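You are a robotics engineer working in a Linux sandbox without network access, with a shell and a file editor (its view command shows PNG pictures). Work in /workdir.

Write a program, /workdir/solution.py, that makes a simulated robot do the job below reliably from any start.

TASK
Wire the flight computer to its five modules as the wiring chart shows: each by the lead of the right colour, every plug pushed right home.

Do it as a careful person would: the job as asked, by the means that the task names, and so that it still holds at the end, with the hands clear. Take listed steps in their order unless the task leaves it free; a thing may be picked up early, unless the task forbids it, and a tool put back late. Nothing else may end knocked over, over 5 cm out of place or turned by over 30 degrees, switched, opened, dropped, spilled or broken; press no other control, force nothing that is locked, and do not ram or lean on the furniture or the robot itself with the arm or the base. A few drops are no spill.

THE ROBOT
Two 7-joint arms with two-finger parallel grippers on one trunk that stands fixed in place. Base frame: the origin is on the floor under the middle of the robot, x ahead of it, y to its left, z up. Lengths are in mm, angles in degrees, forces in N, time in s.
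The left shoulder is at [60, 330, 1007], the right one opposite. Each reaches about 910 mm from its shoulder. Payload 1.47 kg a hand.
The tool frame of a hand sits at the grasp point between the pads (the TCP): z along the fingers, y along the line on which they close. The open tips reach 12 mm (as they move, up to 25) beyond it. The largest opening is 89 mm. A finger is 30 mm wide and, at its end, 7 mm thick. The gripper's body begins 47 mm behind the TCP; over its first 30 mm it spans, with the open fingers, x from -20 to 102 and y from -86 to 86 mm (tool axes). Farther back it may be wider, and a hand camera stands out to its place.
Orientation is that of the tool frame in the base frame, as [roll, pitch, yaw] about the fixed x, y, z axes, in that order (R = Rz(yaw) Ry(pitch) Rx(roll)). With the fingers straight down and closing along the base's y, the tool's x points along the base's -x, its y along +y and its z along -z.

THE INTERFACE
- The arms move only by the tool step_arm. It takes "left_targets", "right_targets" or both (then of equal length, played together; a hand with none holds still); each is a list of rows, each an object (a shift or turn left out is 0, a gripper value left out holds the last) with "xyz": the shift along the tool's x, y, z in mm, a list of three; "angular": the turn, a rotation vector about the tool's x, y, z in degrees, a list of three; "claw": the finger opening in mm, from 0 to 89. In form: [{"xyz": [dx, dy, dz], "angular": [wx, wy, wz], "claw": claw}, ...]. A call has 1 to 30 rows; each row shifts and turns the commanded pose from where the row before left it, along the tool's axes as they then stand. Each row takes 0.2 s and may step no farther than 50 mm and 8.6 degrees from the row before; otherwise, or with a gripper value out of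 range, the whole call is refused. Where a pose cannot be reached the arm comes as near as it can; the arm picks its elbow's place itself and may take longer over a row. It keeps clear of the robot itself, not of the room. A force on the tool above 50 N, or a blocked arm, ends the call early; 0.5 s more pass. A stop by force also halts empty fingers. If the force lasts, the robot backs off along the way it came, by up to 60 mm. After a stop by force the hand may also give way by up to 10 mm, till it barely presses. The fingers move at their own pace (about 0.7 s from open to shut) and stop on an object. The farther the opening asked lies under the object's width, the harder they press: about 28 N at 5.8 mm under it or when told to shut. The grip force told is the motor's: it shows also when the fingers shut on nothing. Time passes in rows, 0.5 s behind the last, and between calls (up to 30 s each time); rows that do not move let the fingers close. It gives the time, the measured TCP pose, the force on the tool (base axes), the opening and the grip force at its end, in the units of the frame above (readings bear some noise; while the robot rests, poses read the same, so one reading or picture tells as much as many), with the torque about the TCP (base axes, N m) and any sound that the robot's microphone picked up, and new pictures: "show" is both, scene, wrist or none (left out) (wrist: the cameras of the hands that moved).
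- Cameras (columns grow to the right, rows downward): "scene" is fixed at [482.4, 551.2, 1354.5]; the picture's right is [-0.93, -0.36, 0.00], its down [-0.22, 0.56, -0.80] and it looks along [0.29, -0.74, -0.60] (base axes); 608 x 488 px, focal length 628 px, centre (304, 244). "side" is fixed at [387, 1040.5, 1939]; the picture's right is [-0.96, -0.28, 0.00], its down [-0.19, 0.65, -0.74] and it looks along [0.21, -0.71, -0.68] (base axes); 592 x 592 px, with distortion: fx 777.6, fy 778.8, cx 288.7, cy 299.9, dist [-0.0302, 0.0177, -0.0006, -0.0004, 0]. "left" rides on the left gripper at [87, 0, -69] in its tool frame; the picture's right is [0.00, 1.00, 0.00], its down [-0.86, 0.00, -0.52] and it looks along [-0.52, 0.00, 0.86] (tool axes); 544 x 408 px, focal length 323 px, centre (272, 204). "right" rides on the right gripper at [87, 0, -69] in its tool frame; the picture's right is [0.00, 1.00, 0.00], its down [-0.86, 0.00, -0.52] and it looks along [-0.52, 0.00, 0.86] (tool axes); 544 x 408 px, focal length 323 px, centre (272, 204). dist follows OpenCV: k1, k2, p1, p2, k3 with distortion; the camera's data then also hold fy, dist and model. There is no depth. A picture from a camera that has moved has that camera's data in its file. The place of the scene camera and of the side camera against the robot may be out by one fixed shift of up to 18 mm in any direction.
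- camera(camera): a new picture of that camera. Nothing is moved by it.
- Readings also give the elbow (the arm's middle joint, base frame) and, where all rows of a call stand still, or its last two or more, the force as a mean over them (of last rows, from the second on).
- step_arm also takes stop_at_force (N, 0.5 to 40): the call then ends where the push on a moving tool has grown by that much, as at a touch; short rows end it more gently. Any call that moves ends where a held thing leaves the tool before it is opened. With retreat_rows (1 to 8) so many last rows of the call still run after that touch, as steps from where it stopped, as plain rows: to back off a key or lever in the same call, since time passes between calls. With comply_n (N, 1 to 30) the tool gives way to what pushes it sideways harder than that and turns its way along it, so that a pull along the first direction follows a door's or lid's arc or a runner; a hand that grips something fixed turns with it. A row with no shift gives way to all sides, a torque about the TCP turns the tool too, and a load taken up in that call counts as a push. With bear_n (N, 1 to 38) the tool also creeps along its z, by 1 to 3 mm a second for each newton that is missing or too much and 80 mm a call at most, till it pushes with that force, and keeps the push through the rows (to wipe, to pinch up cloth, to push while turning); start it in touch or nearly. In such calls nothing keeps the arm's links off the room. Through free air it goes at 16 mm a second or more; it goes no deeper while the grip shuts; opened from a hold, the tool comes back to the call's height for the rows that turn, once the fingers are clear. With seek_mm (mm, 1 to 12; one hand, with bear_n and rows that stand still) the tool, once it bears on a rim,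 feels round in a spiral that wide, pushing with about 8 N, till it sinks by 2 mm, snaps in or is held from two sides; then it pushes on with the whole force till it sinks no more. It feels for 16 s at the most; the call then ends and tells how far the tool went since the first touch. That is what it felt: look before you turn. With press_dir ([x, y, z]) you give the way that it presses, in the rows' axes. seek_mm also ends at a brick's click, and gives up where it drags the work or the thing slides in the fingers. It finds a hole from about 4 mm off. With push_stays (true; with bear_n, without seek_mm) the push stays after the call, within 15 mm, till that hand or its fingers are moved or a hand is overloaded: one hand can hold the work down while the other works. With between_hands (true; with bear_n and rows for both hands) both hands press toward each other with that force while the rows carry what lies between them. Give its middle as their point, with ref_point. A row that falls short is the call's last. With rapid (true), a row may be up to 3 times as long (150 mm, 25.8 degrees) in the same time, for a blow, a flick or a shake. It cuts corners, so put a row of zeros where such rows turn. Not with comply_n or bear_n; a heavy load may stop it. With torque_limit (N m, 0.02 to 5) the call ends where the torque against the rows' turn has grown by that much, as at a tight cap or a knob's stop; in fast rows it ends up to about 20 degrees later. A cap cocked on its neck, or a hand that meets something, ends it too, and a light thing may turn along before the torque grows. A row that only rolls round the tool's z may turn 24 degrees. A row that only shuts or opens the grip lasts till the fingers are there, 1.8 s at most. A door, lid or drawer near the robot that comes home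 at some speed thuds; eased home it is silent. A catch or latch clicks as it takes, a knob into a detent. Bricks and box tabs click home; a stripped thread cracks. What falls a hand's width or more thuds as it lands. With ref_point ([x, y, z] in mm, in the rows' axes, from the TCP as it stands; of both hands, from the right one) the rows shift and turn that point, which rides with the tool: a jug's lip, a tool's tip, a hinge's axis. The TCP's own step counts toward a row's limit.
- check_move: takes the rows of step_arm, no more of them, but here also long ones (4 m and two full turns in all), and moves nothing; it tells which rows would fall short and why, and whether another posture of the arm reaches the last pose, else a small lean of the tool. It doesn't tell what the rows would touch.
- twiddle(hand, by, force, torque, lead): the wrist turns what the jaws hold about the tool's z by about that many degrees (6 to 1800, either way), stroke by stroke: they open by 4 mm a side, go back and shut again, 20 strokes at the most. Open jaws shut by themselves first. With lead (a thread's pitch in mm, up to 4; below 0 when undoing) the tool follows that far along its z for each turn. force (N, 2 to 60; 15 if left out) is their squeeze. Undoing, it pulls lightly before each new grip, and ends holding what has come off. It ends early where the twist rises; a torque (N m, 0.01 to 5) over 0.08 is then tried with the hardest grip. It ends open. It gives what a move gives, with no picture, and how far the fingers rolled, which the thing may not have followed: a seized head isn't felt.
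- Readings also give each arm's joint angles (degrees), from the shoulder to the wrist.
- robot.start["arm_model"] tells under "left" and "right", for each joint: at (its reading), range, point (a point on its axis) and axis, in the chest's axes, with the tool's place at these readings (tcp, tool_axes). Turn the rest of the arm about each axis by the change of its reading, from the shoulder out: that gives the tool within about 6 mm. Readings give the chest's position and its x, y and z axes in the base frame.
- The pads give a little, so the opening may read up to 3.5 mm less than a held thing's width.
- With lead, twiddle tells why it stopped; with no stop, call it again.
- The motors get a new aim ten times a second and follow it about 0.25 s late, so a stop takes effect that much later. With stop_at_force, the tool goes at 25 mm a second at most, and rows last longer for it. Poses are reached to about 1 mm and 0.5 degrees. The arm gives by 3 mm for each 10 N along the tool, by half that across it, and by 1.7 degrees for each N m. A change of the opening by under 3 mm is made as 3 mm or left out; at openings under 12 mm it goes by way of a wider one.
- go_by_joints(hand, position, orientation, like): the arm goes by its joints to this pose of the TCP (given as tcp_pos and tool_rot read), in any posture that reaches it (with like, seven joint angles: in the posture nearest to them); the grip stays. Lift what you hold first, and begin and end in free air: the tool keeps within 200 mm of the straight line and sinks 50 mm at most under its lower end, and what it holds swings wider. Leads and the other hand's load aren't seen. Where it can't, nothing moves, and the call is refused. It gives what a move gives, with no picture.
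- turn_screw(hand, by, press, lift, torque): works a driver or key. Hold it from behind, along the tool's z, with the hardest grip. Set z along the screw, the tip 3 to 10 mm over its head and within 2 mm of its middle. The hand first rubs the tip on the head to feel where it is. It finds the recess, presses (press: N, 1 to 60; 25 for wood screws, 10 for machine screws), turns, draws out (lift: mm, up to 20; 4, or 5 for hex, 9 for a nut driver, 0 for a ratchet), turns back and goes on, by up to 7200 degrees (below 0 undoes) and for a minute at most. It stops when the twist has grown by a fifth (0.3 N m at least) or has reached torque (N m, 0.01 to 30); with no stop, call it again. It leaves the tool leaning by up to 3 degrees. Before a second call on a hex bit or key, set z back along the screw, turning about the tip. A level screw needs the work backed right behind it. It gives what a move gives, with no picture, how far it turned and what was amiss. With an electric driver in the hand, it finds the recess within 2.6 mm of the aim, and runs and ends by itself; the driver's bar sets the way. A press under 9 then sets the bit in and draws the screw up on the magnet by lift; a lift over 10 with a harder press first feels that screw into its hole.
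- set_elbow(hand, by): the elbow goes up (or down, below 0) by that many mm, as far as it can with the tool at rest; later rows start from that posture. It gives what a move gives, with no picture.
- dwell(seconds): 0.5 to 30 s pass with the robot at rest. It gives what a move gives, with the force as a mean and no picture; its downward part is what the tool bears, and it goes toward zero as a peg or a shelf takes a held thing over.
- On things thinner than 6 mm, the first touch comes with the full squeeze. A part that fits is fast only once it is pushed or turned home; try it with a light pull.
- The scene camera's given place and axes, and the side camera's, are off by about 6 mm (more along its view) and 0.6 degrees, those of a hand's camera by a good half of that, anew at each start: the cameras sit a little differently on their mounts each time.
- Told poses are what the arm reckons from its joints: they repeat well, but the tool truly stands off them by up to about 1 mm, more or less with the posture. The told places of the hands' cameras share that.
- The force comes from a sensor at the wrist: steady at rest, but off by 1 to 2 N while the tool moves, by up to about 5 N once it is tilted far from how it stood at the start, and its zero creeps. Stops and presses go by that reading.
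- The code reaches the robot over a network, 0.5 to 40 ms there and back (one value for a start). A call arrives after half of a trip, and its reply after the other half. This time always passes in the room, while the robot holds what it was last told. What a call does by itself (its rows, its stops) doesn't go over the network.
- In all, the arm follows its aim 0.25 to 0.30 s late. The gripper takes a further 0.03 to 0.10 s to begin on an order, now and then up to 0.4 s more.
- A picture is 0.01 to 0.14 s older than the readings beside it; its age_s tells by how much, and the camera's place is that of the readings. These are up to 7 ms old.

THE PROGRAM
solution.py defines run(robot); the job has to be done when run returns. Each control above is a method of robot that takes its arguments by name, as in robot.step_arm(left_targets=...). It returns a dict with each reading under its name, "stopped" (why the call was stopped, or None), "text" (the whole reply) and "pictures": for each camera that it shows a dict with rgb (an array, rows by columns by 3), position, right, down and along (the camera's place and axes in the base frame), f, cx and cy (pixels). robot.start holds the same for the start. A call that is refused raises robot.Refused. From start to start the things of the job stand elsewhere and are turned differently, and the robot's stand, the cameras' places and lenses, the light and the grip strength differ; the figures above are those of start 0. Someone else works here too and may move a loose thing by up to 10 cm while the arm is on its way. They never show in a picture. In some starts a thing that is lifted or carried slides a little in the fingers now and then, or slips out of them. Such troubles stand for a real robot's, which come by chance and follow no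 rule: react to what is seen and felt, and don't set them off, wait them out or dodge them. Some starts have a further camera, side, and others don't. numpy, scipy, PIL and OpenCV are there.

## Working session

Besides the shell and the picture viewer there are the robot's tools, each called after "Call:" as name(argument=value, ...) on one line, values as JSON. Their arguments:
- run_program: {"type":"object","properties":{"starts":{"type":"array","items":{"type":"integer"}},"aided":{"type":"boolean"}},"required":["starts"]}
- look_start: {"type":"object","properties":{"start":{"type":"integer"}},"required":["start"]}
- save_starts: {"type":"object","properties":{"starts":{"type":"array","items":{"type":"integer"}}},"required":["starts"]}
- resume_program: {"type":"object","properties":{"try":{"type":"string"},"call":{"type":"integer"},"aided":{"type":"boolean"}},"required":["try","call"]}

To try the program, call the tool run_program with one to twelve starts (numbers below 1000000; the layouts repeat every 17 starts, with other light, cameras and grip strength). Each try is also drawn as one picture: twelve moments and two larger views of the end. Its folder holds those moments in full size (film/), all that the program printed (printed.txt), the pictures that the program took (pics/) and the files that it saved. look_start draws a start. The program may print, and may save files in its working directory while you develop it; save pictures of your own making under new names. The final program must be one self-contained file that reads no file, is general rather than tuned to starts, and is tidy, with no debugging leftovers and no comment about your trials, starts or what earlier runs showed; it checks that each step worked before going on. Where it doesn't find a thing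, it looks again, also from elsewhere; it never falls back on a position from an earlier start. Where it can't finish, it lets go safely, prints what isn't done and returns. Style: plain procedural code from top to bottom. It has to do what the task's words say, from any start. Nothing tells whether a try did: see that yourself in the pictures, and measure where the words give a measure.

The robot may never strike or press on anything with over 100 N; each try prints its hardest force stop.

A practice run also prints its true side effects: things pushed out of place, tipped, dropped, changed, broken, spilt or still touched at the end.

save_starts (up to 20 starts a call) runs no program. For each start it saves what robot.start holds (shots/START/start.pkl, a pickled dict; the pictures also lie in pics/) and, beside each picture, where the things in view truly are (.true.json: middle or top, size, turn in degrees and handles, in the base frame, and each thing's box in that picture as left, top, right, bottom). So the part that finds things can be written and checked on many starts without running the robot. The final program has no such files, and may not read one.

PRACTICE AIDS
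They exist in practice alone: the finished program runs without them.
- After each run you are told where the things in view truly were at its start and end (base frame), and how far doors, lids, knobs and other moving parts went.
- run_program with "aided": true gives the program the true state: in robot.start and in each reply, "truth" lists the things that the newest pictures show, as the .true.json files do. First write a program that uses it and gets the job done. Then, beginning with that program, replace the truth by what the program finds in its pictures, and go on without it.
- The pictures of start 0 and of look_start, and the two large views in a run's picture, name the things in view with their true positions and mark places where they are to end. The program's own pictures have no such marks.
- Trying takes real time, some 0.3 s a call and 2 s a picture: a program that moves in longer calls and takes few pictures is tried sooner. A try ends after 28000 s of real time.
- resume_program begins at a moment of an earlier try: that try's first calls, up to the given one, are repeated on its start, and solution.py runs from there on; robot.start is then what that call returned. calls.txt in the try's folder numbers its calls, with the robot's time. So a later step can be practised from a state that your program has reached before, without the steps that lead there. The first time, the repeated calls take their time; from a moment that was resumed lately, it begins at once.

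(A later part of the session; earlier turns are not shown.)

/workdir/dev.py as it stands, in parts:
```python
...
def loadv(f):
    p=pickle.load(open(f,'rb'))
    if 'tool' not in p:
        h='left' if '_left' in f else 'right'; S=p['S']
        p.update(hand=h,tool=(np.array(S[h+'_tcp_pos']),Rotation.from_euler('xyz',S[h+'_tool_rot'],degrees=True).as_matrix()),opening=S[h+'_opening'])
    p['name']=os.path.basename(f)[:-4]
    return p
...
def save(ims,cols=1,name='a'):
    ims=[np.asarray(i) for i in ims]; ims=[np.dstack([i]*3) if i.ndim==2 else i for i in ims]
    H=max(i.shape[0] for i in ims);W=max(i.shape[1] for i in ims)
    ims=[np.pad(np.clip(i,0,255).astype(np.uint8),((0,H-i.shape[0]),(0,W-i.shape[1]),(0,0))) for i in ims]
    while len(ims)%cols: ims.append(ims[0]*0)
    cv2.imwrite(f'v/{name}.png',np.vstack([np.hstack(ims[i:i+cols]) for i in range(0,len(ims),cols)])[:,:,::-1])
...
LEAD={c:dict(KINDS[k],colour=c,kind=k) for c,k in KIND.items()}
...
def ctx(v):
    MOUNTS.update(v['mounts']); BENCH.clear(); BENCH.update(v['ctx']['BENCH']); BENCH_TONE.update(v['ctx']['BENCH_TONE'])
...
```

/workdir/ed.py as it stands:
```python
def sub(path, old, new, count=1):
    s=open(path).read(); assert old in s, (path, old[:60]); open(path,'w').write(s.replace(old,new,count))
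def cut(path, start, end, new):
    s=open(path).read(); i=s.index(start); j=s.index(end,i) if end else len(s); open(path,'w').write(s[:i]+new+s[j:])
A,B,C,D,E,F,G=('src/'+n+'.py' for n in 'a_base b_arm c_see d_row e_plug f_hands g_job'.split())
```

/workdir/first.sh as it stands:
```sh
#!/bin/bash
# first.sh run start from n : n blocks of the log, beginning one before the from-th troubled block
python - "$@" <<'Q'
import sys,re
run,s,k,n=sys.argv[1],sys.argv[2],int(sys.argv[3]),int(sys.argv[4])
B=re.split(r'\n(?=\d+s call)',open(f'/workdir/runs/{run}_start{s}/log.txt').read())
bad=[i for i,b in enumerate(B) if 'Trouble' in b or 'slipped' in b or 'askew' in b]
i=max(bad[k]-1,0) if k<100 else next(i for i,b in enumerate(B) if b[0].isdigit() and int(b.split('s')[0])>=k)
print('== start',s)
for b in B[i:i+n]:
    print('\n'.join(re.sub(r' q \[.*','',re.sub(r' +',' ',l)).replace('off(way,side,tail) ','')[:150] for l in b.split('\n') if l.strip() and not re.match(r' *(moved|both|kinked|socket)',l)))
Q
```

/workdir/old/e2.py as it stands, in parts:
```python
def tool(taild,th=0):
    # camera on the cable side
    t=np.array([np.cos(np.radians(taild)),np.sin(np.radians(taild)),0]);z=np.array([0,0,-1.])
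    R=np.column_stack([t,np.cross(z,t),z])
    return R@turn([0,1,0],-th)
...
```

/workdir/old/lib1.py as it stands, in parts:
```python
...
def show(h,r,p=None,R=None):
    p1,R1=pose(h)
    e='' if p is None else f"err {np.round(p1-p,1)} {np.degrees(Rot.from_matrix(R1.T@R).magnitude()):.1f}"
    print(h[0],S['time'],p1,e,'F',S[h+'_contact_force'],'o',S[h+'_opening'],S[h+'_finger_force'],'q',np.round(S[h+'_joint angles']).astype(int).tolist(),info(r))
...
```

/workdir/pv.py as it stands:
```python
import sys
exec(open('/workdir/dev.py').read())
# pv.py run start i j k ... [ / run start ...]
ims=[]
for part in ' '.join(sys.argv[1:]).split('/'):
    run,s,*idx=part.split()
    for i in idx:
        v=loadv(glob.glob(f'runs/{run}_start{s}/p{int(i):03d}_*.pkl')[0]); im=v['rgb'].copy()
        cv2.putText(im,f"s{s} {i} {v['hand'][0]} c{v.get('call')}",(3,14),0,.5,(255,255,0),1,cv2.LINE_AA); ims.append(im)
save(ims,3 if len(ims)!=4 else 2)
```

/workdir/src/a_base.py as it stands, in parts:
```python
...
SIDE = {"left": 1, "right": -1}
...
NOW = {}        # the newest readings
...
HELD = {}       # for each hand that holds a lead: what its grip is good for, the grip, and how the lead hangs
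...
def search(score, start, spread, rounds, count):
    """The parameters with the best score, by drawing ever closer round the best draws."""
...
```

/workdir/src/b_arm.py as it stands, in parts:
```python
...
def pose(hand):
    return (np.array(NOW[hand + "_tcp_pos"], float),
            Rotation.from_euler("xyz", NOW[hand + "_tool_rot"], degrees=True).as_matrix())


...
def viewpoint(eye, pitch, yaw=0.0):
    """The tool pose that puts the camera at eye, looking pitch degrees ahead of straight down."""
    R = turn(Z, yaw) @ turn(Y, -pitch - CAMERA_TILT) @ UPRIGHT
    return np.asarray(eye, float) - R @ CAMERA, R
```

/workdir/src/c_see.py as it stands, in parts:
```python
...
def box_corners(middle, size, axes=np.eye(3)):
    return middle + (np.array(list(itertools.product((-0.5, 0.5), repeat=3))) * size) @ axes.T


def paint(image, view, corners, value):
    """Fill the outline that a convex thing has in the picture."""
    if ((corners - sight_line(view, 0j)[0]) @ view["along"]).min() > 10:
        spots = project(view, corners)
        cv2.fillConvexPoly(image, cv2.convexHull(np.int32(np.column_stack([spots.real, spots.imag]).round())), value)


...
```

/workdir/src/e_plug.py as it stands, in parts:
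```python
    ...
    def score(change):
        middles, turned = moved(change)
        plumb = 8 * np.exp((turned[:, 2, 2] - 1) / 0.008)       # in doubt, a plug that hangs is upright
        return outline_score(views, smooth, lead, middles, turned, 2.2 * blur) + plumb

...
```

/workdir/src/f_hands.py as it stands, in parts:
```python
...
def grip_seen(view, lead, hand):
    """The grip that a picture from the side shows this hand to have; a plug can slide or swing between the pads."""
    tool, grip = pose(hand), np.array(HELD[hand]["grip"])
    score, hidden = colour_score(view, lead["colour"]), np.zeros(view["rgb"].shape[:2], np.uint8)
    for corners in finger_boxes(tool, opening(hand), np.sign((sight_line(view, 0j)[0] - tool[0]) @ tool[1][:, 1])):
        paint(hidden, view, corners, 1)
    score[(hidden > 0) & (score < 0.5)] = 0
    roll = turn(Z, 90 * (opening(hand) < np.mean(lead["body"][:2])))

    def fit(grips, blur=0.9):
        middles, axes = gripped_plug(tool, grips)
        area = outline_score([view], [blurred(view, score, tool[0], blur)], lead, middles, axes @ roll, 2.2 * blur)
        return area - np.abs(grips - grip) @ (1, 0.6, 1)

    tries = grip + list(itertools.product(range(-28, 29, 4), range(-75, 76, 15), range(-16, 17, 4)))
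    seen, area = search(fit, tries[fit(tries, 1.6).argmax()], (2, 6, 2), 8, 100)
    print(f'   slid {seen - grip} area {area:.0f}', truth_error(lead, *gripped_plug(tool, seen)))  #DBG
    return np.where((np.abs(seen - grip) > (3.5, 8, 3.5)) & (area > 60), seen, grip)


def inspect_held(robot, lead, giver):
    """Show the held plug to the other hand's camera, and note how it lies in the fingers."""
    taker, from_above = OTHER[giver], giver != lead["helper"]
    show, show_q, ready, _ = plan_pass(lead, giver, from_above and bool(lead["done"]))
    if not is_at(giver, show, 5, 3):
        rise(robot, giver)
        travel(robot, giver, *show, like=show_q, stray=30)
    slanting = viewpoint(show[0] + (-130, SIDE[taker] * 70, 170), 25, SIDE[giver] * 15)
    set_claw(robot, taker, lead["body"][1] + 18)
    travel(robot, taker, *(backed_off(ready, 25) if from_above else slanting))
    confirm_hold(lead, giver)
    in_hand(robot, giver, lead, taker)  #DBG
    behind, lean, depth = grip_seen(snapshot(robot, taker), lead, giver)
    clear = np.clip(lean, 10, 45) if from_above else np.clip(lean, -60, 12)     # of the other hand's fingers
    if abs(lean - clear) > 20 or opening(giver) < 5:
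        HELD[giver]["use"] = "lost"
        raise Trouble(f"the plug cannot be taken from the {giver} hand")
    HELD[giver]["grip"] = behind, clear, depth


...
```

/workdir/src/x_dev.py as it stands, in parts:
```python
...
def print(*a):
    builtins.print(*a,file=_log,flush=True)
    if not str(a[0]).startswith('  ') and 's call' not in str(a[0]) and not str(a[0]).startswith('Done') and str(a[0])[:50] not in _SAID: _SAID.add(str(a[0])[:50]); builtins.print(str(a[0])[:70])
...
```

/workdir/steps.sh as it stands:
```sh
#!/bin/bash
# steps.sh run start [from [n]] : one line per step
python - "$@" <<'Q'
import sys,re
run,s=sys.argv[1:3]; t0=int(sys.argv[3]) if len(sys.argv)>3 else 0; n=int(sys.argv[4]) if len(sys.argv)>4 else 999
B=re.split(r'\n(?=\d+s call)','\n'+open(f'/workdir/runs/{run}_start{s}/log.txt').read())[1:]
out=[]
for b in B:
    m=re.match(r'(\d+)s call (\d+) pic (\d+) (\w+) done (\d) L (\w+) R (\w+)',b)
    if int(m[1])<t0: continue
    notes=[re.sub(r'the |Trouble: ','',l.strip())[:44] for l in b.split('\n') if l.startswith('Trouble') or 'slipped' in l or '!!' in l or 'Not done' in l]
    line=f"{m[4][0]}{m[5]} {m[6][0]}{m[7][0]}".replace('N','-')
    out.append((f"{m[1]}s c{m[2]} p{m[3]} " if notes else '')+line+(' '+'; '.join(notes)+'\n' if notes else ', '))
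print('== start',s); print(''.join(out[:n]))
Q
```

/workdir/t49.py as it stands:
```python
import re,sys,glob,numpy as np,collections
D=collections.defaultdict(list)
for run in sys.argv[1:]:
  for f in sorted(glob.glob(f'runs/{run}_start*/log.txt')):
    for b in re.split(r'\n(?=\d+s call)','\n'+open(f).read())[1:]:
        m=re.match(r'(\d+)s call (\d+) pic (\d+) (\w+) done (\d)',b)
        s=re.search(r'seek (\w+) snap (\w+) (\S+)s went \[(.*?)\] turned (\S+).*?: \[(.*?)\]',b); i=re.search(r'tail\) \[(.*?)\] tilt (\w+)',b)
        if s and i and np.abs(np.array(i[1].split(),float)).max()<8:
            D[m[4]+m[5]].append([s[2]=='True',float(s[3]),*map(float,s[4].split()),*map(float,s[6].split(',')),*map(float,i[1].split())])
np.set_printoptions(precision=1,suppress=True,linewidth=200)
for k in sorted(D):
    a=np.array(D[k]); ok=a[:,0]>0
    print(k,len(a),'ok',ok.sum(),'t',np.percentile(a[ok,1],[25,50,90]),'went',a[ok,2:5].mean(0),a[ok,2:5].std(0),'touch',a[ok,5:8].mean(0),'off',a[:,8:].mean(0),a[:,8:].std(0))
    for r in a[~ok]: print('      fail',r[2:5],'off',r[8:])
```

View /workdir/v/a.png

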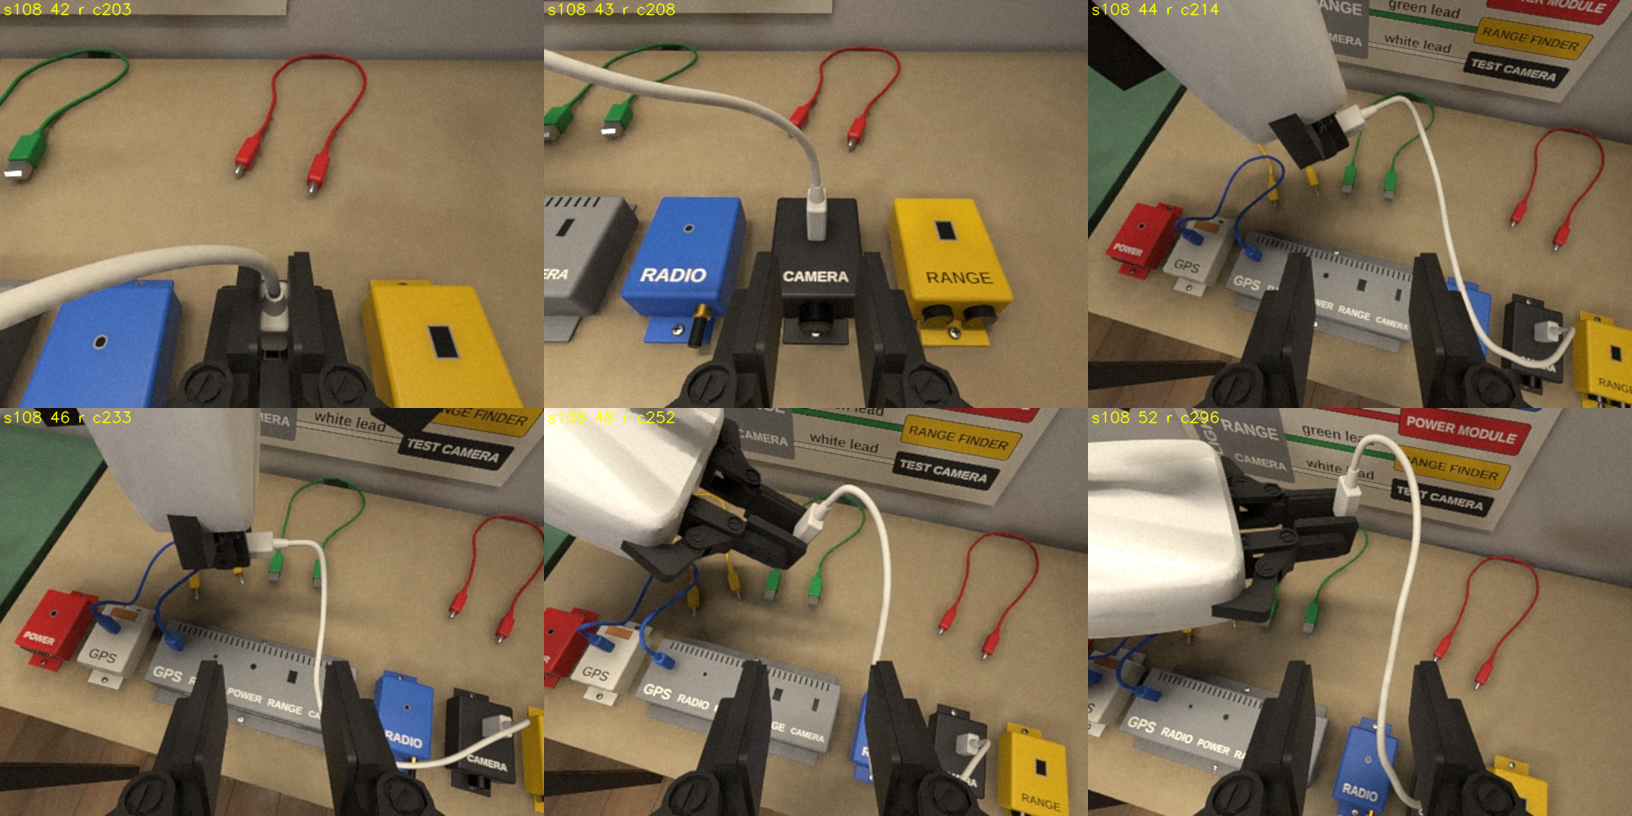

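```bash
cd /workdir; python - <<'E'
from ed import *
sub(F,'viewpoint(show[0] + (-130, SIDE[taker] * 70, 170), 25, SIDE[giver] * 15)','viewpoint(show[0] + (-150, SIDE[taker] * 70, 158), 30, SIDE[giver] * 15)')
sub(F,'''    score[(hidden > 0) & (score < 0.5)] = 0
''','''    paint(hidden, view, box_corners(tool[0] - 105 * tool[1][:, 2], (62, 150, 120), tool[1]), 2)     # its white shell
    score[(hidden > 0) & (score < 0.5) | (hidden > 1) & (lead["colour"] == "white")] = 0
''')
sub(F,'''        return area - np.abs(grips - grip) @ (1, 0.6, 1)
''','''        beyond_pads = np.maximum(np.abs(grips - (0, 0, 12)) - (26, 180, 15), 0).sum(1)
        return area - np.abs(grips - grip) @ (1, 0.6, 1) - 50 * beyond_pads
''')
E
cat > t54.py <<'E'
exec(open('/workdir/dev.py').read())
import re,builtins,io,contextlib
ims=[]; R=[]
def truth_error(*a): return ''
for d in sorted(sum([glob.glob(f'runs/{r}_start*') for r in sys.argv[1].split(',')],[])):
    for b in re.split(r'\n(?=\d+s call)','\n'+open(d+'/log.txt').read())[1:]:
        m=re.search(r'in (\w+) pic (\d+) off\(way,side,tail\) \[(.*?)\] tilt (\w+) wanted (\d+)\n +slid \[(.*?)\] area (\S+)',b); col=b.split()[5]
        if not m or col not in sys.argv[2]: continue
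        v=loadv(glob.glob(f'{d}/p{int(m[2])+1:03d}_*')[0]); ctx(v); NOW.update(v['S']); HELD.clear(); HELD.update(v['ctx']['HELD'])
        o=io.StringIO()
        with contextlib.redirect_stdout(o): g=grip_seen(v,LEAD[col],m[1])
        print(d[5:],m[2],col,m[1],'true',m[3].split(),int(m[4])-int(m[5]),'old',m[6].split(),m[7],'new',o.getvalue().strip())
        if d.endswith(sys.argv[3]) and len(ims)<6:
            im=v['rgb'].copy(); h=np.zeros(im.shape[:2],np.uint8); t=pose(m[1]); paint(h,v,box_corners(t[0] - 105 * t[1][:, 2], (62, 150, 120), t[1]),1); im[h>0]//=np.uint8([1,2,1]); ims.append(im)
if ims: save(ims,3)
E
python t54.py 027,028 white 108 | tr -d "'"
```

```text
027_start11 44 white left true [1.3, 0.5, -0.9] -3 old [-0., 0., -0.3] 72 new slid [0. 0. 0.] area -0
027_start12 42 white left true [0.1, -0.1, -1.8] -2 old [0.2, 0.4, -0.8] 100 new slid [0. 0. 0.] area -0
027_start13 46 white left true [-0., -0.8, -0.1] -3 old [0., -0., -0.7] 17 new slid [ 0.  -0.  -1.4] area -4
027_start16 44 white left true [1., 0.3, -1.1] -3 old [-0., 0., -1.1] 26 new slid [0. 0. 0.] area -0
027_start4 42 white left true [0.6, -0.2, -0.6] -3 old [0., 0., -3.3] 4 new slid [0. 0. 0.] area -0
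027_start5 44 white left true [1., 0., -0.2] -2 old [0., 2.4, -2.3] 18 new slid [0. 0. 0.] area -0
027_start7 42 white left true [0.9, 0., -1.8] -5 old [1.2, 0., -1.5] 27 new slid [0. 0. 0.] area -0
027_start9 46 white left true [0.6, 0.2, 0.1] -2 old [12.3, -3.6, 4.7] 40 new slid [0. 0. 0.] area -0
027_start9 49 white right true [-0.1, -2.3, 12.5] 0 old [-12., 2.5, -1.7] 94 new slid [-12.    2.5  -1.7] area 94
027_start9 52 white left true [2.2, 0.4, 2.4] 0 old [-0., -0.6, 0.] 142 new slid [0. 0. 0.] area 0
028_start102 48 white left true [0.4, -1.3, -0.3] -2 old [-3.4, 1.1, -0.9] 364 new slid [-3.4  0.4 -1.5] area 84
028_start103 45 white left true [1.2, 0.3, -1.] -1 old [-0.2, -0., 0.] 358 new slid [-0.2 -0.   0. ] area 358
028_start104 44 white left true [2.3, -0.4, 0.4] -6 old [-0.1, 2.8, 0.8] 432 new slid [-0.1  2.8  0.8] area 432
028_start105 42 white left true [1.3, -0.6, -1.] -2 old [-0.3, 0., -0.1] 377 new slid [-1.6  0.  -0.2] area 86
028_start108 44 white left true [1.3, -0.5, -1.4] -3 old [8.4, 17.9, -23.3] 398 new slid [-3.5 -0.  -0. ] area 85
028_start108 46 white left true [27.1, 0.2, 0.9] 9 old [22.1, -56.3, -6.2] 567 new slid [ -9.  -23.8  13.6] area 149
028_start108 48 white left true [9.1, -0.5, 45.5] -47 old [34.3, -19., -12.2] 472 new slid [ 10.1 -25.3  10.7] area 286
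028_start108 50 white left true [4.7, -0.8, 90.5] -63 old [20.5, -16.8, 0.] 497 new slid [-19.9  -2.4  22.9] area 205
028_start108 52 white left true [5.4, -0., 111.7] -63 old [5.8, -22.9, -0.2] 644 new slid [-35.3   4.3  18.9] area -197
028_start108 54 white right true [-0.2, -0.2, -0.6] 0 old [-0.3, -0.1, 1.2] 85 new slid [-0.3 -0.1  1.2] area 85
028_start110 54 white left true [1.7, -0.3, -1.1] -2 old [0.2, 1.9, -1.6] 353 new slid [-4.8  0.1 -2.9] area 59
028_start112 42 white left true [2.6, -0.1, -1.8] -4 old [0.6, 0.8, 0.1] 369 new slid [-0.  -0.  -0.9] area 104
028_start117 45 white left true [0.6, -0.1, 0.2] -1 old [-1.1, 0.1, 0.4] 339 new slid [-3.5 -0.   0. ] area 76
```

View /workdir/v/a.png

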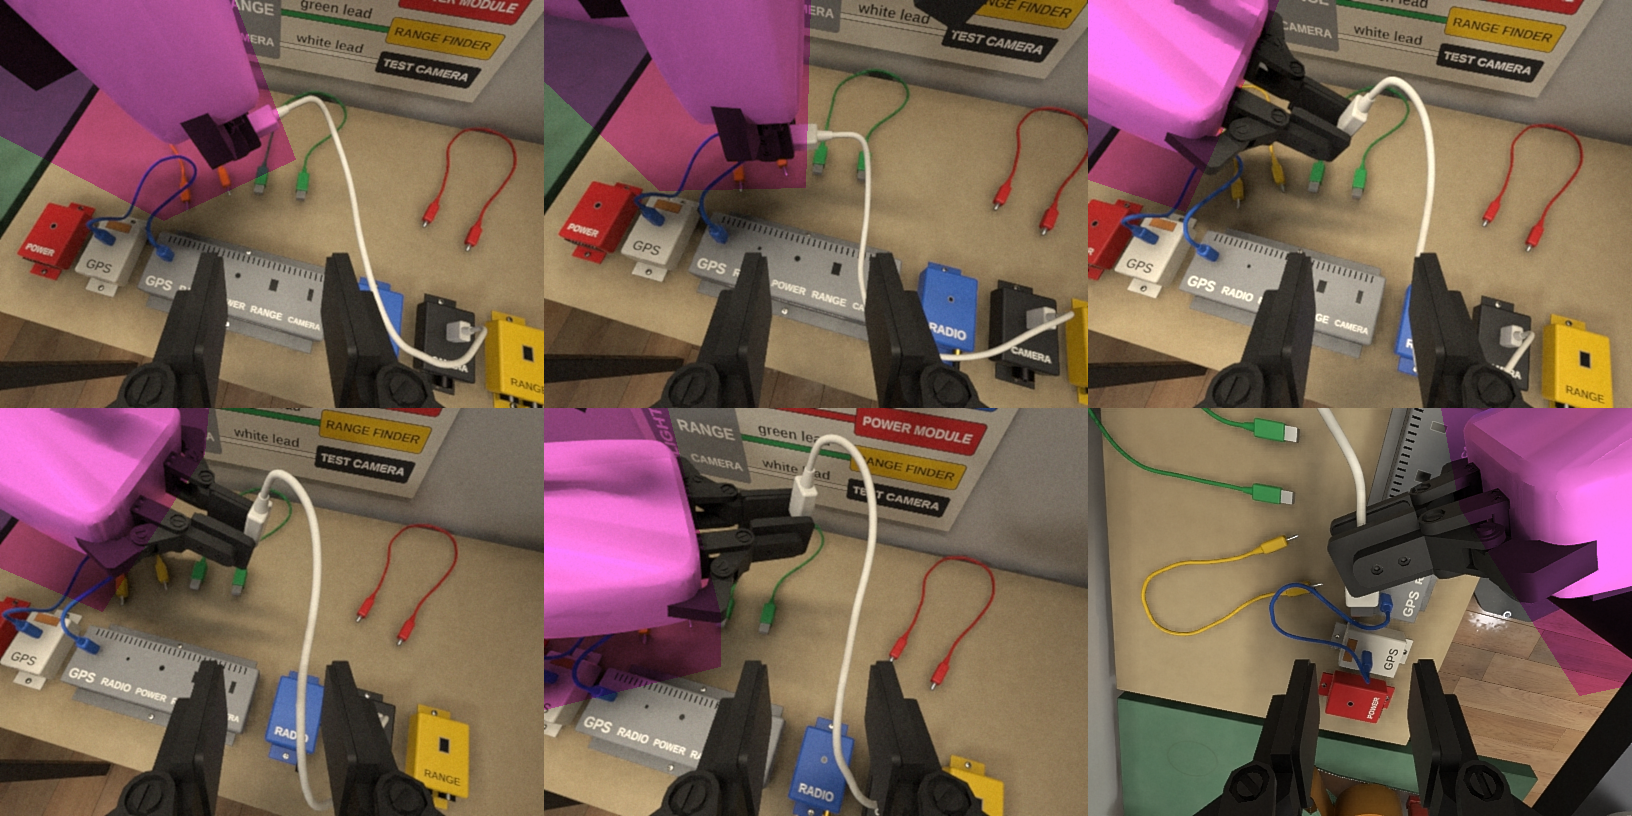

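```bash
cd /workdir; cat > t55.py <<'E'
exec(open('/workdir/dev.py').read())
ims=[]
for d,i,h in (('028_start108',45,'left'),('028_start108',47,'left'),('028_start108',49,'left'),('027_start9',47,'left'),('028_start108',53,'left'),('028_start108',55,'right')):
    v=loadv(glob.glob(f'runs/{d}/p{i:03d}_*')[0]); ctx(v); NOW.update(v['S']); t=pose(h)
    im=v['rgb'].copy(); m=np.zeros(im.shape[:2],np.uint8)
    pts=np.array([(x*a,y*b,z) for x,y,z in eval(sys.argv[1]) for a in (-1,1) for b in (-1,1)])
    paint(m,v,t[0]+pts@t[1].T,1); im[m>0]//=np.uint8([1,2,1]); ims.append(im)
save(ims,3)
E
python t55.py "(22,48,-54),(32,66,-110),(32,66,-170)"
```

```text
(no output)
```

View /workdir/v/a.png

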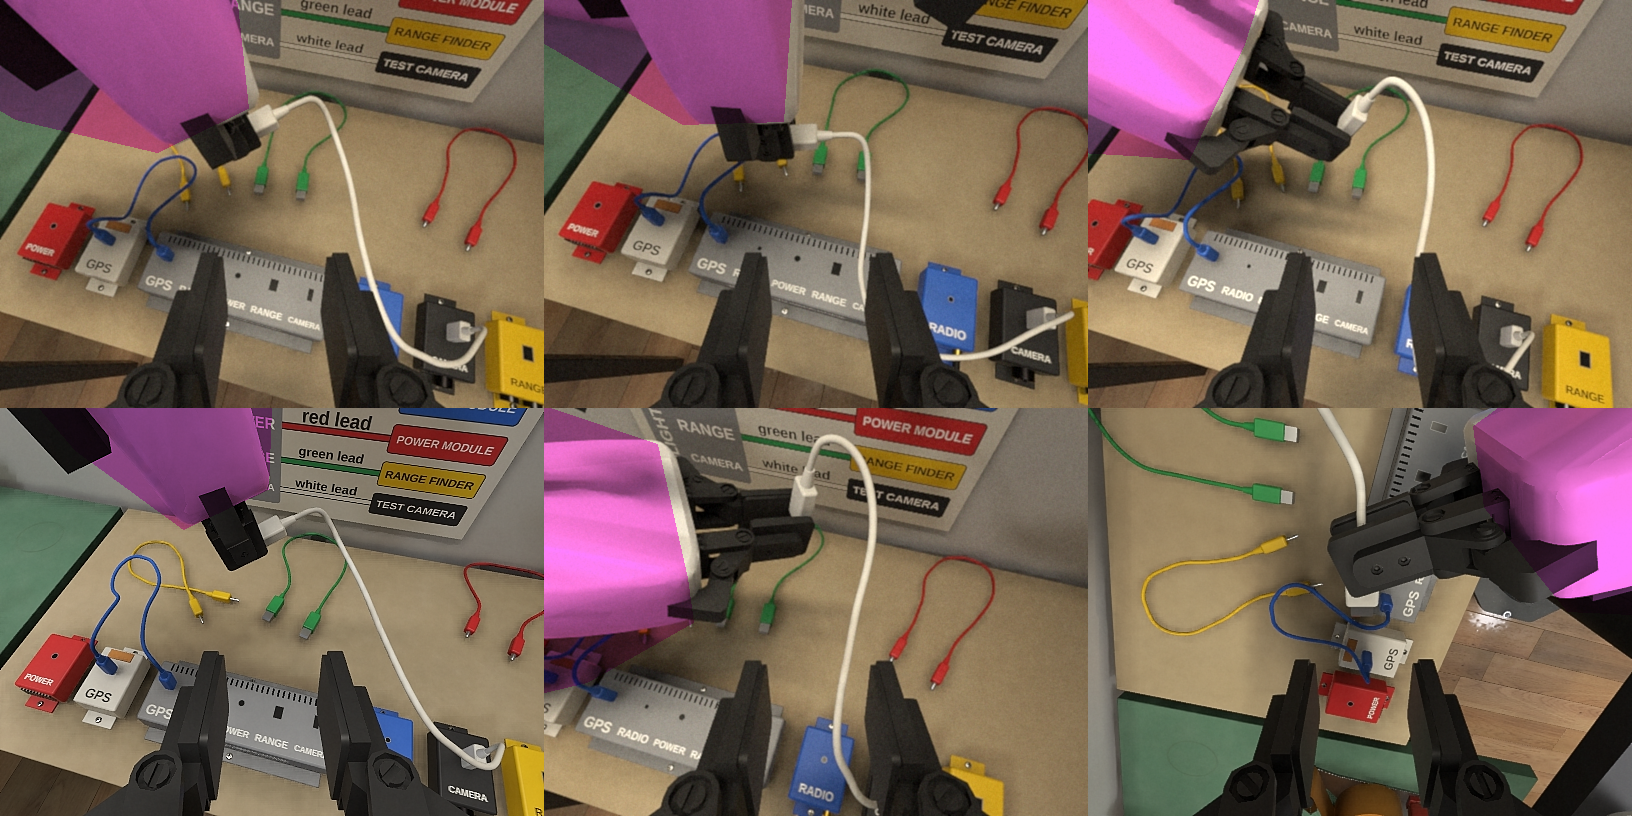

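```bash
cd /workdir; sed -i 's/(62, 150, 120)/(50, 96, 108)/' src/f_hands.py t54.py; python t54.py 027,028 white xx | tr -d "'" | cut -c1-150; grep -h "slid" runs/028_start*/log.txt | sed 's/ yaw.*//; s/  */ /g' | awk '{gsub(/[\[\]]/," "); print}' | awk '($2>3.5||$2<-3.5||$3>8||$3<-8||$4>3.5||$4<-3.5)'
```

```text
027_start11 44 white left true [1.3, 0.5, -0.9] -3 old [-0., 0., -0.3] 72 new slid [-0.   0.  -0.3] area 72
027_start12 42 white left true [0.1, -0.1, -1.8] -2 old [0.2, 0.4, -0.8] 100 new slid [ 0.2  0.4 -0.8] area 100
027_start13 46 white left true [-0., -0.8, -0.1] -3 old [0., -0., -0.7] 17 new slid [ 0.  -0.  -0.7] area 17
027_start16 44 white left true [1., 0.3, -1.1] -3 old [-0., 0., -1.1] 26 new slid [-0.   0.  -1.1] area 26
027_start4 42 white left true [0.6, -0.2, -0.6] -3 old [0., 0., -3.3] 4 new slid [ 0.   0.  -3.3] area 4
027_start5 44 white left true [1., 0., -0.2] -2 old [0., 2.4, -2.3] 18 new slid [ 0.   2.4 -2.3] area 18
027_start7 42 white left true [0.9, 0., -1.8] -5 old [1.2, 0., -1.5] 27 new slid [ 1.2  0.  -1.5] area 27
027_start9 46 white left true [0.6, 0.2, 0.1] -2 old [12.3, -3.6, 4.7] 40 new slid [12.3 -3.6  4.7] area 40
027_start9 49 white right true [-0.1, -2.3, 12.5] 0 old [-12., 2.5, -1.7] 94 new slid [-12.    2.5  -1.7] area 94
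027_start9 52 white left true [2.2, 0.4, 2.4] 0 old [-0., -0.6, 0.] 142 new slid [-0.  -0.6  0. ] area 142
028_start102 48 white left true [0.4, -1.3, -0.3] -2 old [-3.4, 1.1, -0.9] 364 new slid [-3.4  0.5 -1.4] area 366
028_start103 45 white left true [1.2, 0.3, -1.] -1 old [-0.2, -0., 0.] 358 new slid [-0.2 -0.   0. ] area 358
028_start104 44 white left true [2.3, -0.4, 0.4] -6 old [-0.1, 2.8, 0.8] 432 new slid [-0.1  2.8  0.8] area 432
028_start105 42 white left true [1.3, -0.6, -1.] -2 old [-0.3, 0., -0.1] 377 new slid [-0.4  0.  -0.1] area 377
028_start108 44 white left true [1.3, -0.5, -1.4] -3 old [8.4, 17.9, -23.3] 398 new slid [-0.9  0.4  0.7] area 365
028_start108 46 white left true [27.1, 0.2, 0.9] 9 old [22.1, -56.3, -6.2] 567 new slid [ -8.4 -16.8  20.4] area 322
028_start108 48 white left true [9.1, -0.5, 45.5] -47 old [34.3, -19., -12.2] 472 new slid [ 10.1 -25.3  10.7] area 286
028_start108 50 white left true [4.7, -0.8, 90.5] -63 old [20.5, -16.8, 0.] 497 new slid [-19.2  -5.3  23.6] area 216
028_start108 52 white left true [5.4, -0., 111.7] -63 old [5.8, -22.9, -0.2] 644 new slid [-35.3   2.3  18.9] area -179
028_start108 54 white right true [-0.2, -0.2, -0.6] 0 old [-0.3, -0.1, 1.2] 85 new slid [-0.3 -0.1  1.2] area 85
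028_start110 54 white left true [1.7, -0.3, -1.1] -2 old [0.2, 1.9, -1.6] 353 new slid [ 0.2  0.5 -2.6] area 356
028_start112 42 white left true [2.6, -0.1, -1.8] -4 old [0.6, 0.8, 0.1] 369 new slid [ 0.7  0.6 -0.1] area 370
028_start117 45 white left true [0.6, -0.1, 0.2] -1 old [-1.1, 0.1, 0.4] 339 new slid [-1.1 -0.   0.2] area 342
 slid  -2.5 -3.2 -4.5  area 358 err  0.5 1.5 3.5  tilt 74
 slid   8.4 17.9 -23.3  area 398 err  -7.9 12.2 25.5  tilt 72
 slid   22.1 -56.3 -6.2  area 567 err  -7.3 26.4 35.6  tilt 84
 slid   34.3 -19. -12.2  area 472 err  -7.3 91. 8.9  tilt 28
 slid   20.5 -16.8 0.   area 497 err   10.5 110.1 -5.5  tilt 12
 slid   5.8 -22.9 -0.2  area 644 err  -67.1 95.5 3.2  tilt 12
 slid  -1.3 -1.9 -3.8  area 334 err  0.8 1.3 3.6  tilt 73
 slid  -0.7 -1.7 -3.7  area 328 err  0.7 1.4 4.5  tilt 72
```

```bash
cd /workdir; ./first.sh 028 108 383 18 | grep -v "seen\|relook" | cut -c1-150; python pv.py 028 108 57 58 59 69 71 75 81 90 100
```

```text
== start 108
383s call 302 pic 54 white done 1 L lost R None
 !! 307 ['heard: thud']
401s call 311 pic 54 white done 1 L None R None
 !! 318 ['heard: pop']
416s call 319 pic 54 white done 0 L None R rear
 in right pic 54 [-0.2 -0.2 -0.6] tilt 75 wanted 75
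 slid [-0.3 -0.1 1.2] area 85 err [1.3 0. 0.3] tilt 75 yaw 15.0 z [923.0, 945.0]
 arrived True dF [ 0.1 -0.3 -0.5] grip -19.5
 taken 16.8 10.1 dF [-0.1 -0.1 -0.2]
 in left pic 56 [ 0.6 -0.4 -0.3] tilt 75 wanted 75
439s call 340 pic 57 white done 0 L front R None
463s call 358 pic 60 white done 0 L front R None
485s call 374 pic 63 white done 0 L front R None
504s call 390 pic 66 white done 0 L front R None
524s call 406 pic 69 white done 0 L failed R None
 lay left from [ 636.9 -64.1 1227. ] [ 0.2 -0.7 0.7] to [673.7 -42.4 777.5] [ 0. -1. -0.1] cost 10 finite 173
538s call 412 pic 69 white done 0 L None R None
 choice left carry [ 0. 0. 21.] at [ 658.5 -110. 748.4] width 17 cost 69 way [0.05, -0.15, -0.99]
 shut 19.6 F [0.1 0.5 0.4]
 in left pic 74 [-0.3 0.1 -1. ] tilt 93 wanted 84
577s call 441 pic 75 white done 0 L carry R None
 lay left from [ 655.7 -107. 898.9] [-0.9 -0.4 -0.1] to [733.9 120. 778.5] [-0. -1. 0.] cost 104 finite 66
591s call 447 pic 75 white done 0 L None R None
 choice left front [-19.5 12. 21.5] at [765.9 99.6 750.2] width 17 cost 89 way [-0.01, -0.14, -0.99]
 shut 10.1 F [0. 0.9 0.3]
 in left pic 80 [0.6 0.4 0.8] tilt 99 wanted 84
 !! askew left front 10.1
631s call 477 pic 81 white done 0 L carry R None
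 lay left from [780.5 101.4 900.8] [-1. 0. -0.3] to [653.1 113.9 779.2] [ 0.9 -0.4 -0. ] cost 136 finite 47
647s call 483 pic 81 white done 0 L None R None
Trouble: the lead cannot be reached
668s call 501 pic 85 white done 0 L None R None
 choice left carry [ 0. 0. 22.] at [737.8 162.4 743.7] width 3.4 cost 59 way [0.0, 0.0, -1.0]
 !! stopped 526 step_arm stopped in row 4 (left hand): the force on the tool changed by as much as was asked; the commanded pose now li
 shut 3.5 F [0. 0.2 0.1]
 in left pic 89 [ 50.1 24.7 -57.2] tilt 43 wanted 87
708s call 530 pic 90 white done 0 L carry R None
 lay left from [738. 162.5 894.9] [0.6 0.8 0.1] to [703.7 12. 785.4] [0.5 0.9 0. ] cost 45 finite 112
718s call 535 pic 90 white done 0 L None R None
 choice left front [-19.5 0. 21.5] at [698.8 34.4 756.3] width 17 cost 82 way [0.54, -0.04, -0.84]
 short 6.25 off [-7.2 0. 16.6] F [0.2 2.3 0.4]
Trouble: there is no room for the fingers
758s call 564 pic 95 white done 0 L None R None
 choice left carry [ 0. -20. 27.] at [761.6 46.8 743.7] width 3.4 cost 99 way [0.0, 0.0, -1.0]
 !! stopped 589 step_arm stopped in row 4 (left hand): the force on the tool changed by as much as was asked; the commanded pose now li
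 shut 2.8 F [0.2 1.3 0.5]
 in left pic 99 [120.3 12.3 -69.8] tilt 67 wanted 90
796s call 593 pic 100 white done 0 L carry R None
 lay left from [751.5 45.3 898.8] [0.9 0.2 0.3] to [774.5 120. 789.1] [0.9 0. 0.5] cost -19 finite 181
```

View /workdir/v/a.png

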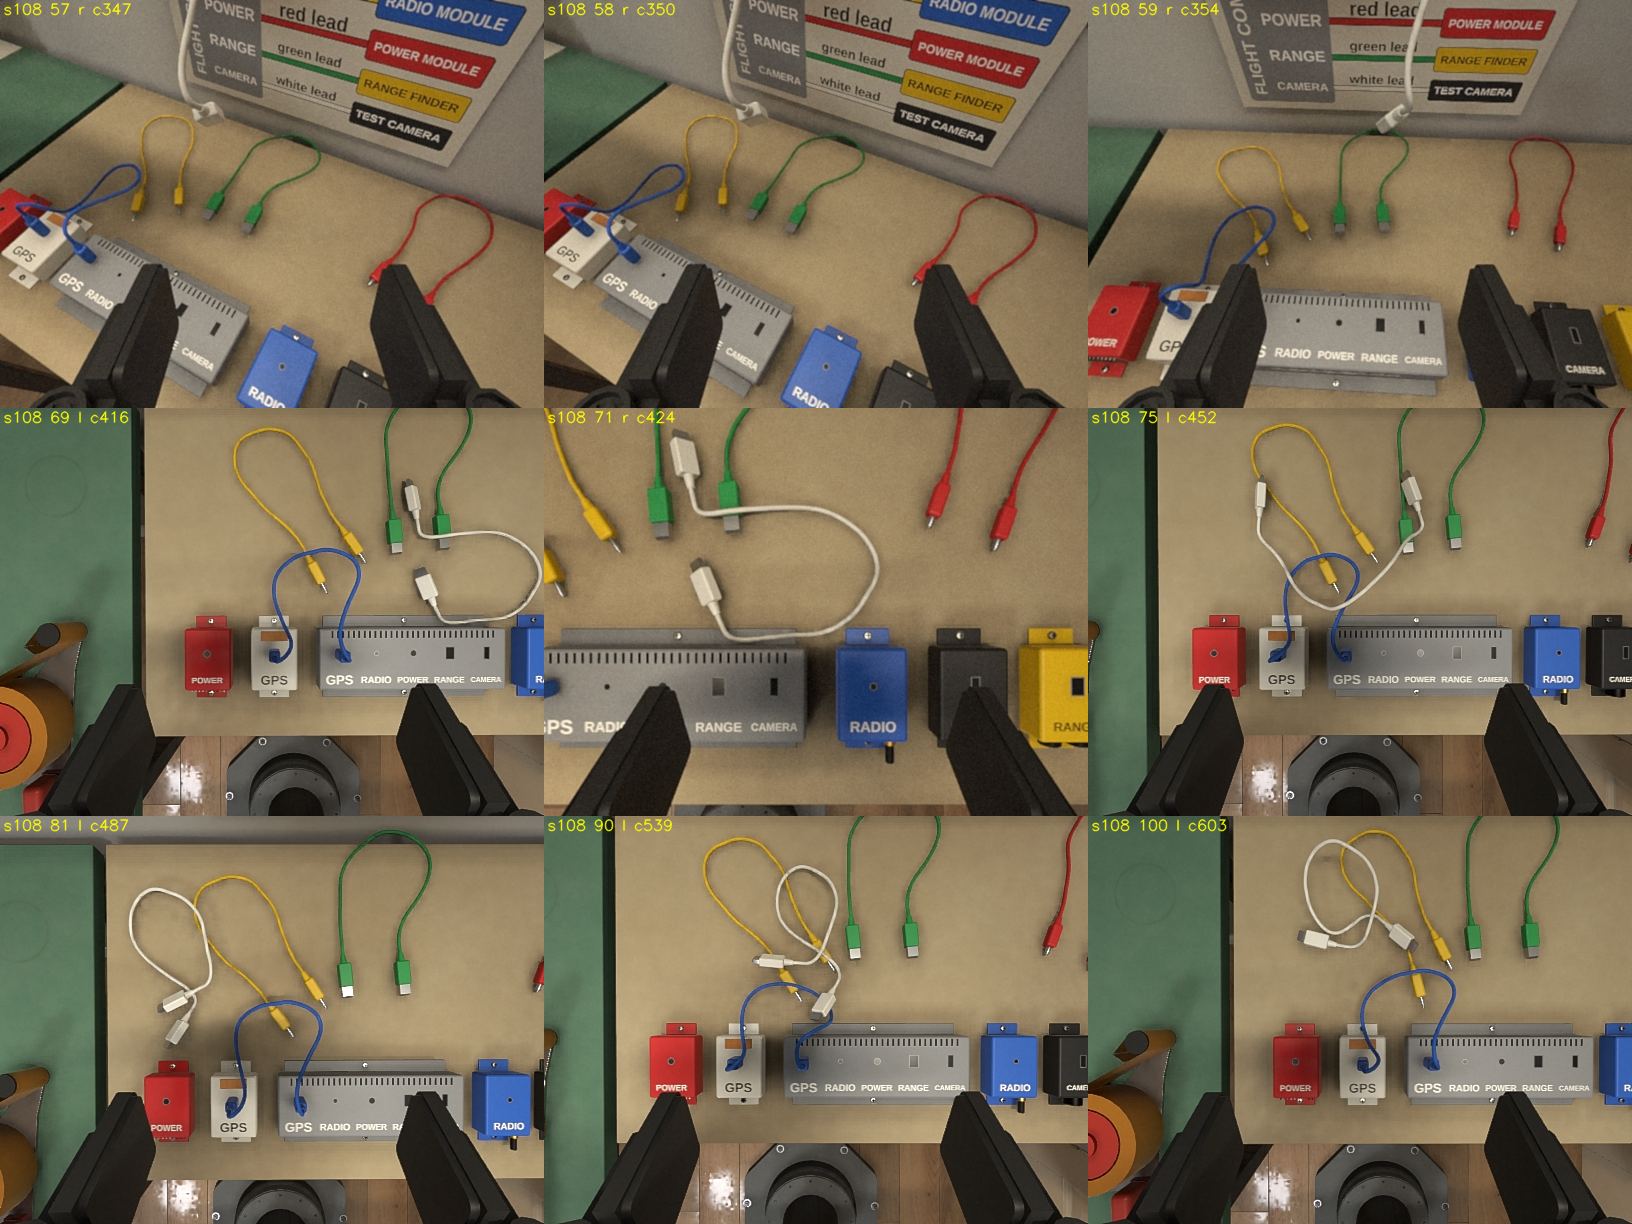

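```bash
cd /workdir; for f in runs/02[3-8]_start*/log.txt; do n=$(grep -c "slipped" $f); m=$(grep -c "no longer" $f); a=$(grep -c askew $f); t=$(grep -c thud $f); [ $((n+m+a+t)) -gt 0 ] && echo "$f slipped $n moved $m askew $a thud $t"; done; ls -d runs/02[3-8]_start* | wc -l; for s in 102 105 110 112 117; do ./steps.sh 028 $s | sed 's/!! refused[^\n]*//' | cut -c1-220; done
```

```text
runs/023_start14/log.txt slipped 0 moved 0 askew 2 thud 0
runs/025_start13/log.txt slipped 0 moved 11 askew 11 thud 1
runs/025_start14/log.txt slipped 0 moved 0 askew 14 thud 1
runs/025_start3/log.txt slipped 1 moved 13 askew 20 thud 5
runs/025_start5/log.txt slipped 2 moved 11 askew 30 thud 1
runs/025_start8/log.txt slipped 1 moved 0 askew 0 thud 0
runs/026_start13/log.txt slipped 0 moved 0 askew 0 thud 1
runs/026_start5/log.txt slipped 1 moved 0 askew 1 thud 1
runs/026_start9/log.txt slipped 0 moved 0 askew 11 thud 0
runs/028_start108/log.txt slipped 0 moved 0 askew 3 thud 1
runs/028_start116/log.txt slipped 0 moved 2 askew 0 thud 0
runs/028_start117/log.txt slipped 0 moved 1 askew 0 thud 0
36
== start 102
b0 --, b0 -f, 121s c95 p22 b0 rf !! push snap False went [  4.   -3.3 -16.6] ; plug did not snap in
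b0 cf, b0 -f, b0 rf, b1 -f, b1 r-, w0 --, w0 f-, w0 fr, w1 f-, w1 -r, y0 --, y0 f-, 454s c337 p66 y0 fr !! push snap False went [-4.   2.8 -9.1] F [; plug did not snap in
y0 fc, y0 f-, y0 fr, y1 f-, y1 -r, r0 --, r0 -f, r0 rf, r1 -f, r1 r-, g0 --, g0 f-, g0 fr, 810s c608 p116 g1 f- 
g1 -r, 
== start 105
b0 --, b0 -f, b0 rf, 129s c108 p24 b1 -f 
b1 r-, w0 --, w0 f-, w0 fr, w1 f-, w1 -r, 297s c239 p47 y0 -- !! stopped 268 step_arm stopped in row 4 (le
y0 c-, 352s c278 p52 y0 -- !! stopped 301 step_arm stopped in row 4 (le
y0 c-, y0 --, y0 f-, y0 fr, y1 f-, y1 -r, r0 --, r0 -f, 612s c481 p89 r0 rf !! push snap True went [  0.1   0.3 -23.1] F
r1 -f, r1 r-, g0 --, g0 -c, g0 --, g0 f-, g0 fr, 815s c630 p115 g1 f- 
g1 -r, 
== start 110
b0 --, b0 -f, b0 rf, b1 -f, 170s c140 p32 b1 r- !! push snap False went [ 2.9 -0.2 -8.1] F [; plug did not snap in
b1 c-, b1 -f, 259s c197 p39 b1 r- !! push snap True went [ -2.3   0.4 -22.9] F
w0 --, w0 f-, w0 fr, w1 f-, w1 -r, y0 --, y0 f-, y0 fr, y1 f-, y1 -r, r0 --, r0 -f, r0 rf, r1 -f, r1 r-, g0 --, g0 f-, g0 fr, 778s c580 p108 g1 f- 
g1 -r, 
== start 112
b0 --, b0 -f, b0 rf, b1 -f, b1 r-, w0 --, w0 f-, w0 fr, w1 f-, w1 -r, y0 --, y0 f-, y0 fr, y1 f-, y1 -r, 450s c346 p65 r0 -- !! stopped 372 step_arm stopped in row 4 (ri
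r0 -c, r0 --, r0 -f, r0 rf, r1 -f, 608s c462 p86 r1 r- !! push snap True went [ -0.8  -0.4 -23.5] F
g0 --, g0 -c, g0 --, g0 -c, g0 --, g0 f-, g0 fr, 825s c613 p113 g1 f- 
g1 -r, 
== start 117
b0 --, b0 -f, b0 rf, b1 -f, b1 r-, w0 --, w0 f-, w0 fr, w1 f-, w1 -r, 303s c247 p50 y0 -- !! stopped 277 step_arm stopped in row 4 (le
y0 c-, y0 --, y0 c-, 406s c325 p61 y0 -- plug is no longer where it was
y0 --, y0 f-, y0 fr, y1 f-, y1 -r, r0 --, r0 -f, r0 rf, r1 -f, r1 r-, g0 --, g0 f-, g0 fr, 797s c644 p125 g1 f- 
g1 -r, 
```

```bash
cd /workdir; grep -h -B1 "seek.*False" runs/028_start*/log.txt | cut -c1-190; python t49.py 028 | grep -v fail| cut -c1-170; grep -A25 "^[0-9]*s call.*blue done 0 L rear" runs/028_start102/log.txt | head -0; python pv.py 028 102 22 66 / 028 110 32 / 028 116 32
```

```text
   in left pic 22 off(way,side,tail) [-4.3 -0.4 -0.4] tilt 8 wanted 0
   seek left snap False 17.8s went [ -1.9  -4.  -10.7] turned 1.7 open 12.1 F [1.  1.2 6.5] ['ch: [-1.8, -3.8, -1.2]']
--
   in right pic 66 off(way,side,tail) [ 1.4 -0.  -4.1] tilt 2 wanted 0
   seek right snap False 17.4s went [-2.9  3.8 -8.1] turned 2.8 open 12.1 F [ 2.1 -2.3  8. ] ['uch: [-2.5, 3.5, -2.5]']
--
   in right pic 47 off(way,side,tail) [-0.1 -0.5 -0.8] tilt 1 wanted 0
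   seek right snap False 17.9s went [ -0.8   0.6 -14.4] turned 1.7 open 10.0 F [-1.2 -7.6  9.6] ['uch: [-1.1, 0.9, -3.6]']
--
   in left pic 89 off(way,side,tail) [-0.6 -0.8 -0.6] tilt 2 wanted 0
   seek left snap False 17.9s went [  0.9   0.3 -18.5] turned 2.7 open 11.8 F [-3.9  2.1  7.5] ['ouch: [0.7, 0.4, -3.3]']
--
   in right pic 121 off(way,side,tail) [-0.7  0.7 -3.7] tilt 2 wanted 0
   seek right snap False 3.7s went [ -0.7   0.4 -15.6] turned 1.6 open 11.9 F [0.7 0.9 0.3] ['uch: [-0.6, 0.4, -6.1]']
--
   in left pic 144 off(way,side,tail) [-0.3  0.4 -1.9] tilt 1 wanted 0
   seek left snap False 17.9s went [  1.    0.5 -16.3] turned 1.3 open 11.9 F [-0.7  2.4  8.3] ['ouch: [1.9, 1.2, -3.4]']
--
   in left pic 32 off(way,side,tail) [-0.  -1.3 -3.3] tilt 0 wanted 0
   seek left snap False 17.7s went [ 3.9 -0.6 -7.5] turned 4.5 open 12.1 F [-2.7 -1.3  9.6] ['uch: [4.1, -0.7, -1.5]']
--
   in left pic 39 off(way,side,tail) [ 1.2 -1.3 -1.8] tilt 1 wanted 0
   seek left snap False 7.9s went [ -3.7   0.3 -19.1] turned 3.3 open 12.1 F [ 2.2 -0.9  2. ] ['h: [-3.6, -0.1, -12.3]']
--
   in left pic 86 off(way,side,tail) [ 0.3  0.8 -1.6] tilt 1 wanted 0
   seek left snap False 18.0s went [  0.9  -0.5 -18.2] turned 2.4 open 12.2 F [6.  2.  7.2] ['ouch: [1.0, 0.4, -4.2]']
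--
   in left pic 32 off(way,side,tail) [-2.6  0.1  1.1] tilt 5 wanted 0
   seek left snap False 17.2s went [-10.5  -0.1 -12.4] turned 1.3 open 12.1 F [ 2.  -4.8  8.4] ['h: [-10.2, -0.2, -2.4]']
blue0 11 ok 9 t [4.  4.3 6.7] went [  0.2  -0.  -22.3] [1.  0.3 1.8] touch [  0.   -0.1 -11.2] off [-2.1 -0.2 -1.2] [1.2 0.4 1.7]
blue1 10 ok 8 t [3.9 4.  4.2] went [ -1.    0.1 -22.8] [0.9 0.5 0.8] touch [ -0.9   0.1 -11.8] off [ 0.1 -0.4 -1.6] [0.5 0.6 0.9]
green0 9 ok 9 t [3.9 3.9 5.8] went [  0.2  -0.  -22.1] [1.1 0.3 1.4] touch [  0.2  -0.  -11.5] off [-0.7  0.  -1.2] [1.1 0.4 1.7]
green1 9 ok 9 t [3.9 4.1 4.3] went [ -0.8   0.2 -21.4] [0.5 0.4 0.9] touch [ -0.6  -0.  -10.5] off [-0.1 -0.1 -1.9] [0.4 0.4 1.1]
red0 9 ok 8 t [4.5 4.7 5.7] went [  0.2   0.  -22.5] [1.3 0.5 1.6] touch [-0.1  0.2 -8.2] off [-1.8 -0.2 -1.4] [0.9 0.4 1.6]
red1 9 ok 7 t [4.5 4.7 7.5] went [ -1.2  -0.1 -22. ] [0.8 0.4 1.4] touch [-0.8  0.1 -8.7] off [ 0.4  0.1 -1.7] [0.7 0.6 1.2]
white0 8 ok 8 t [5.4 5.7 8.4] went [ -0.7  -0.4 -18. ] [0.6 0.4 1.2] touch [-0.7 -0.2 -9.8] off [-0.3 -0.1 -1.9] [0.8 0.3 0.6]
white1 7 ok 6 t [4.6 5.  6.3] went [ -0.8  -0.4 -18.7] [0.6 0.4 0.9] touch [-0.9 -0.1 -8.7] off [-0.3 -0.1 -0.6] [0.4 0.6 0.7]
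yellow0 10 ok 8 t [4.  4.  4.5] went [ -0.5  -0.1 -22.4] [0.5 0.3 1.2] touch [ -0.6  -0.1 -10.8] off [-0.7 -0.1 -2.2] [1.  0.6 1.3]
yellow1 9 ok 9 t [4.  4.2 5. ] went [ -1.4  -0.4 -22.2] [0.3 0.3 0.9] touch [ -1.   -0.3 -11.2] off [ 0.4 -0.1 -1.8] [0.5 0.7 0.6]
```

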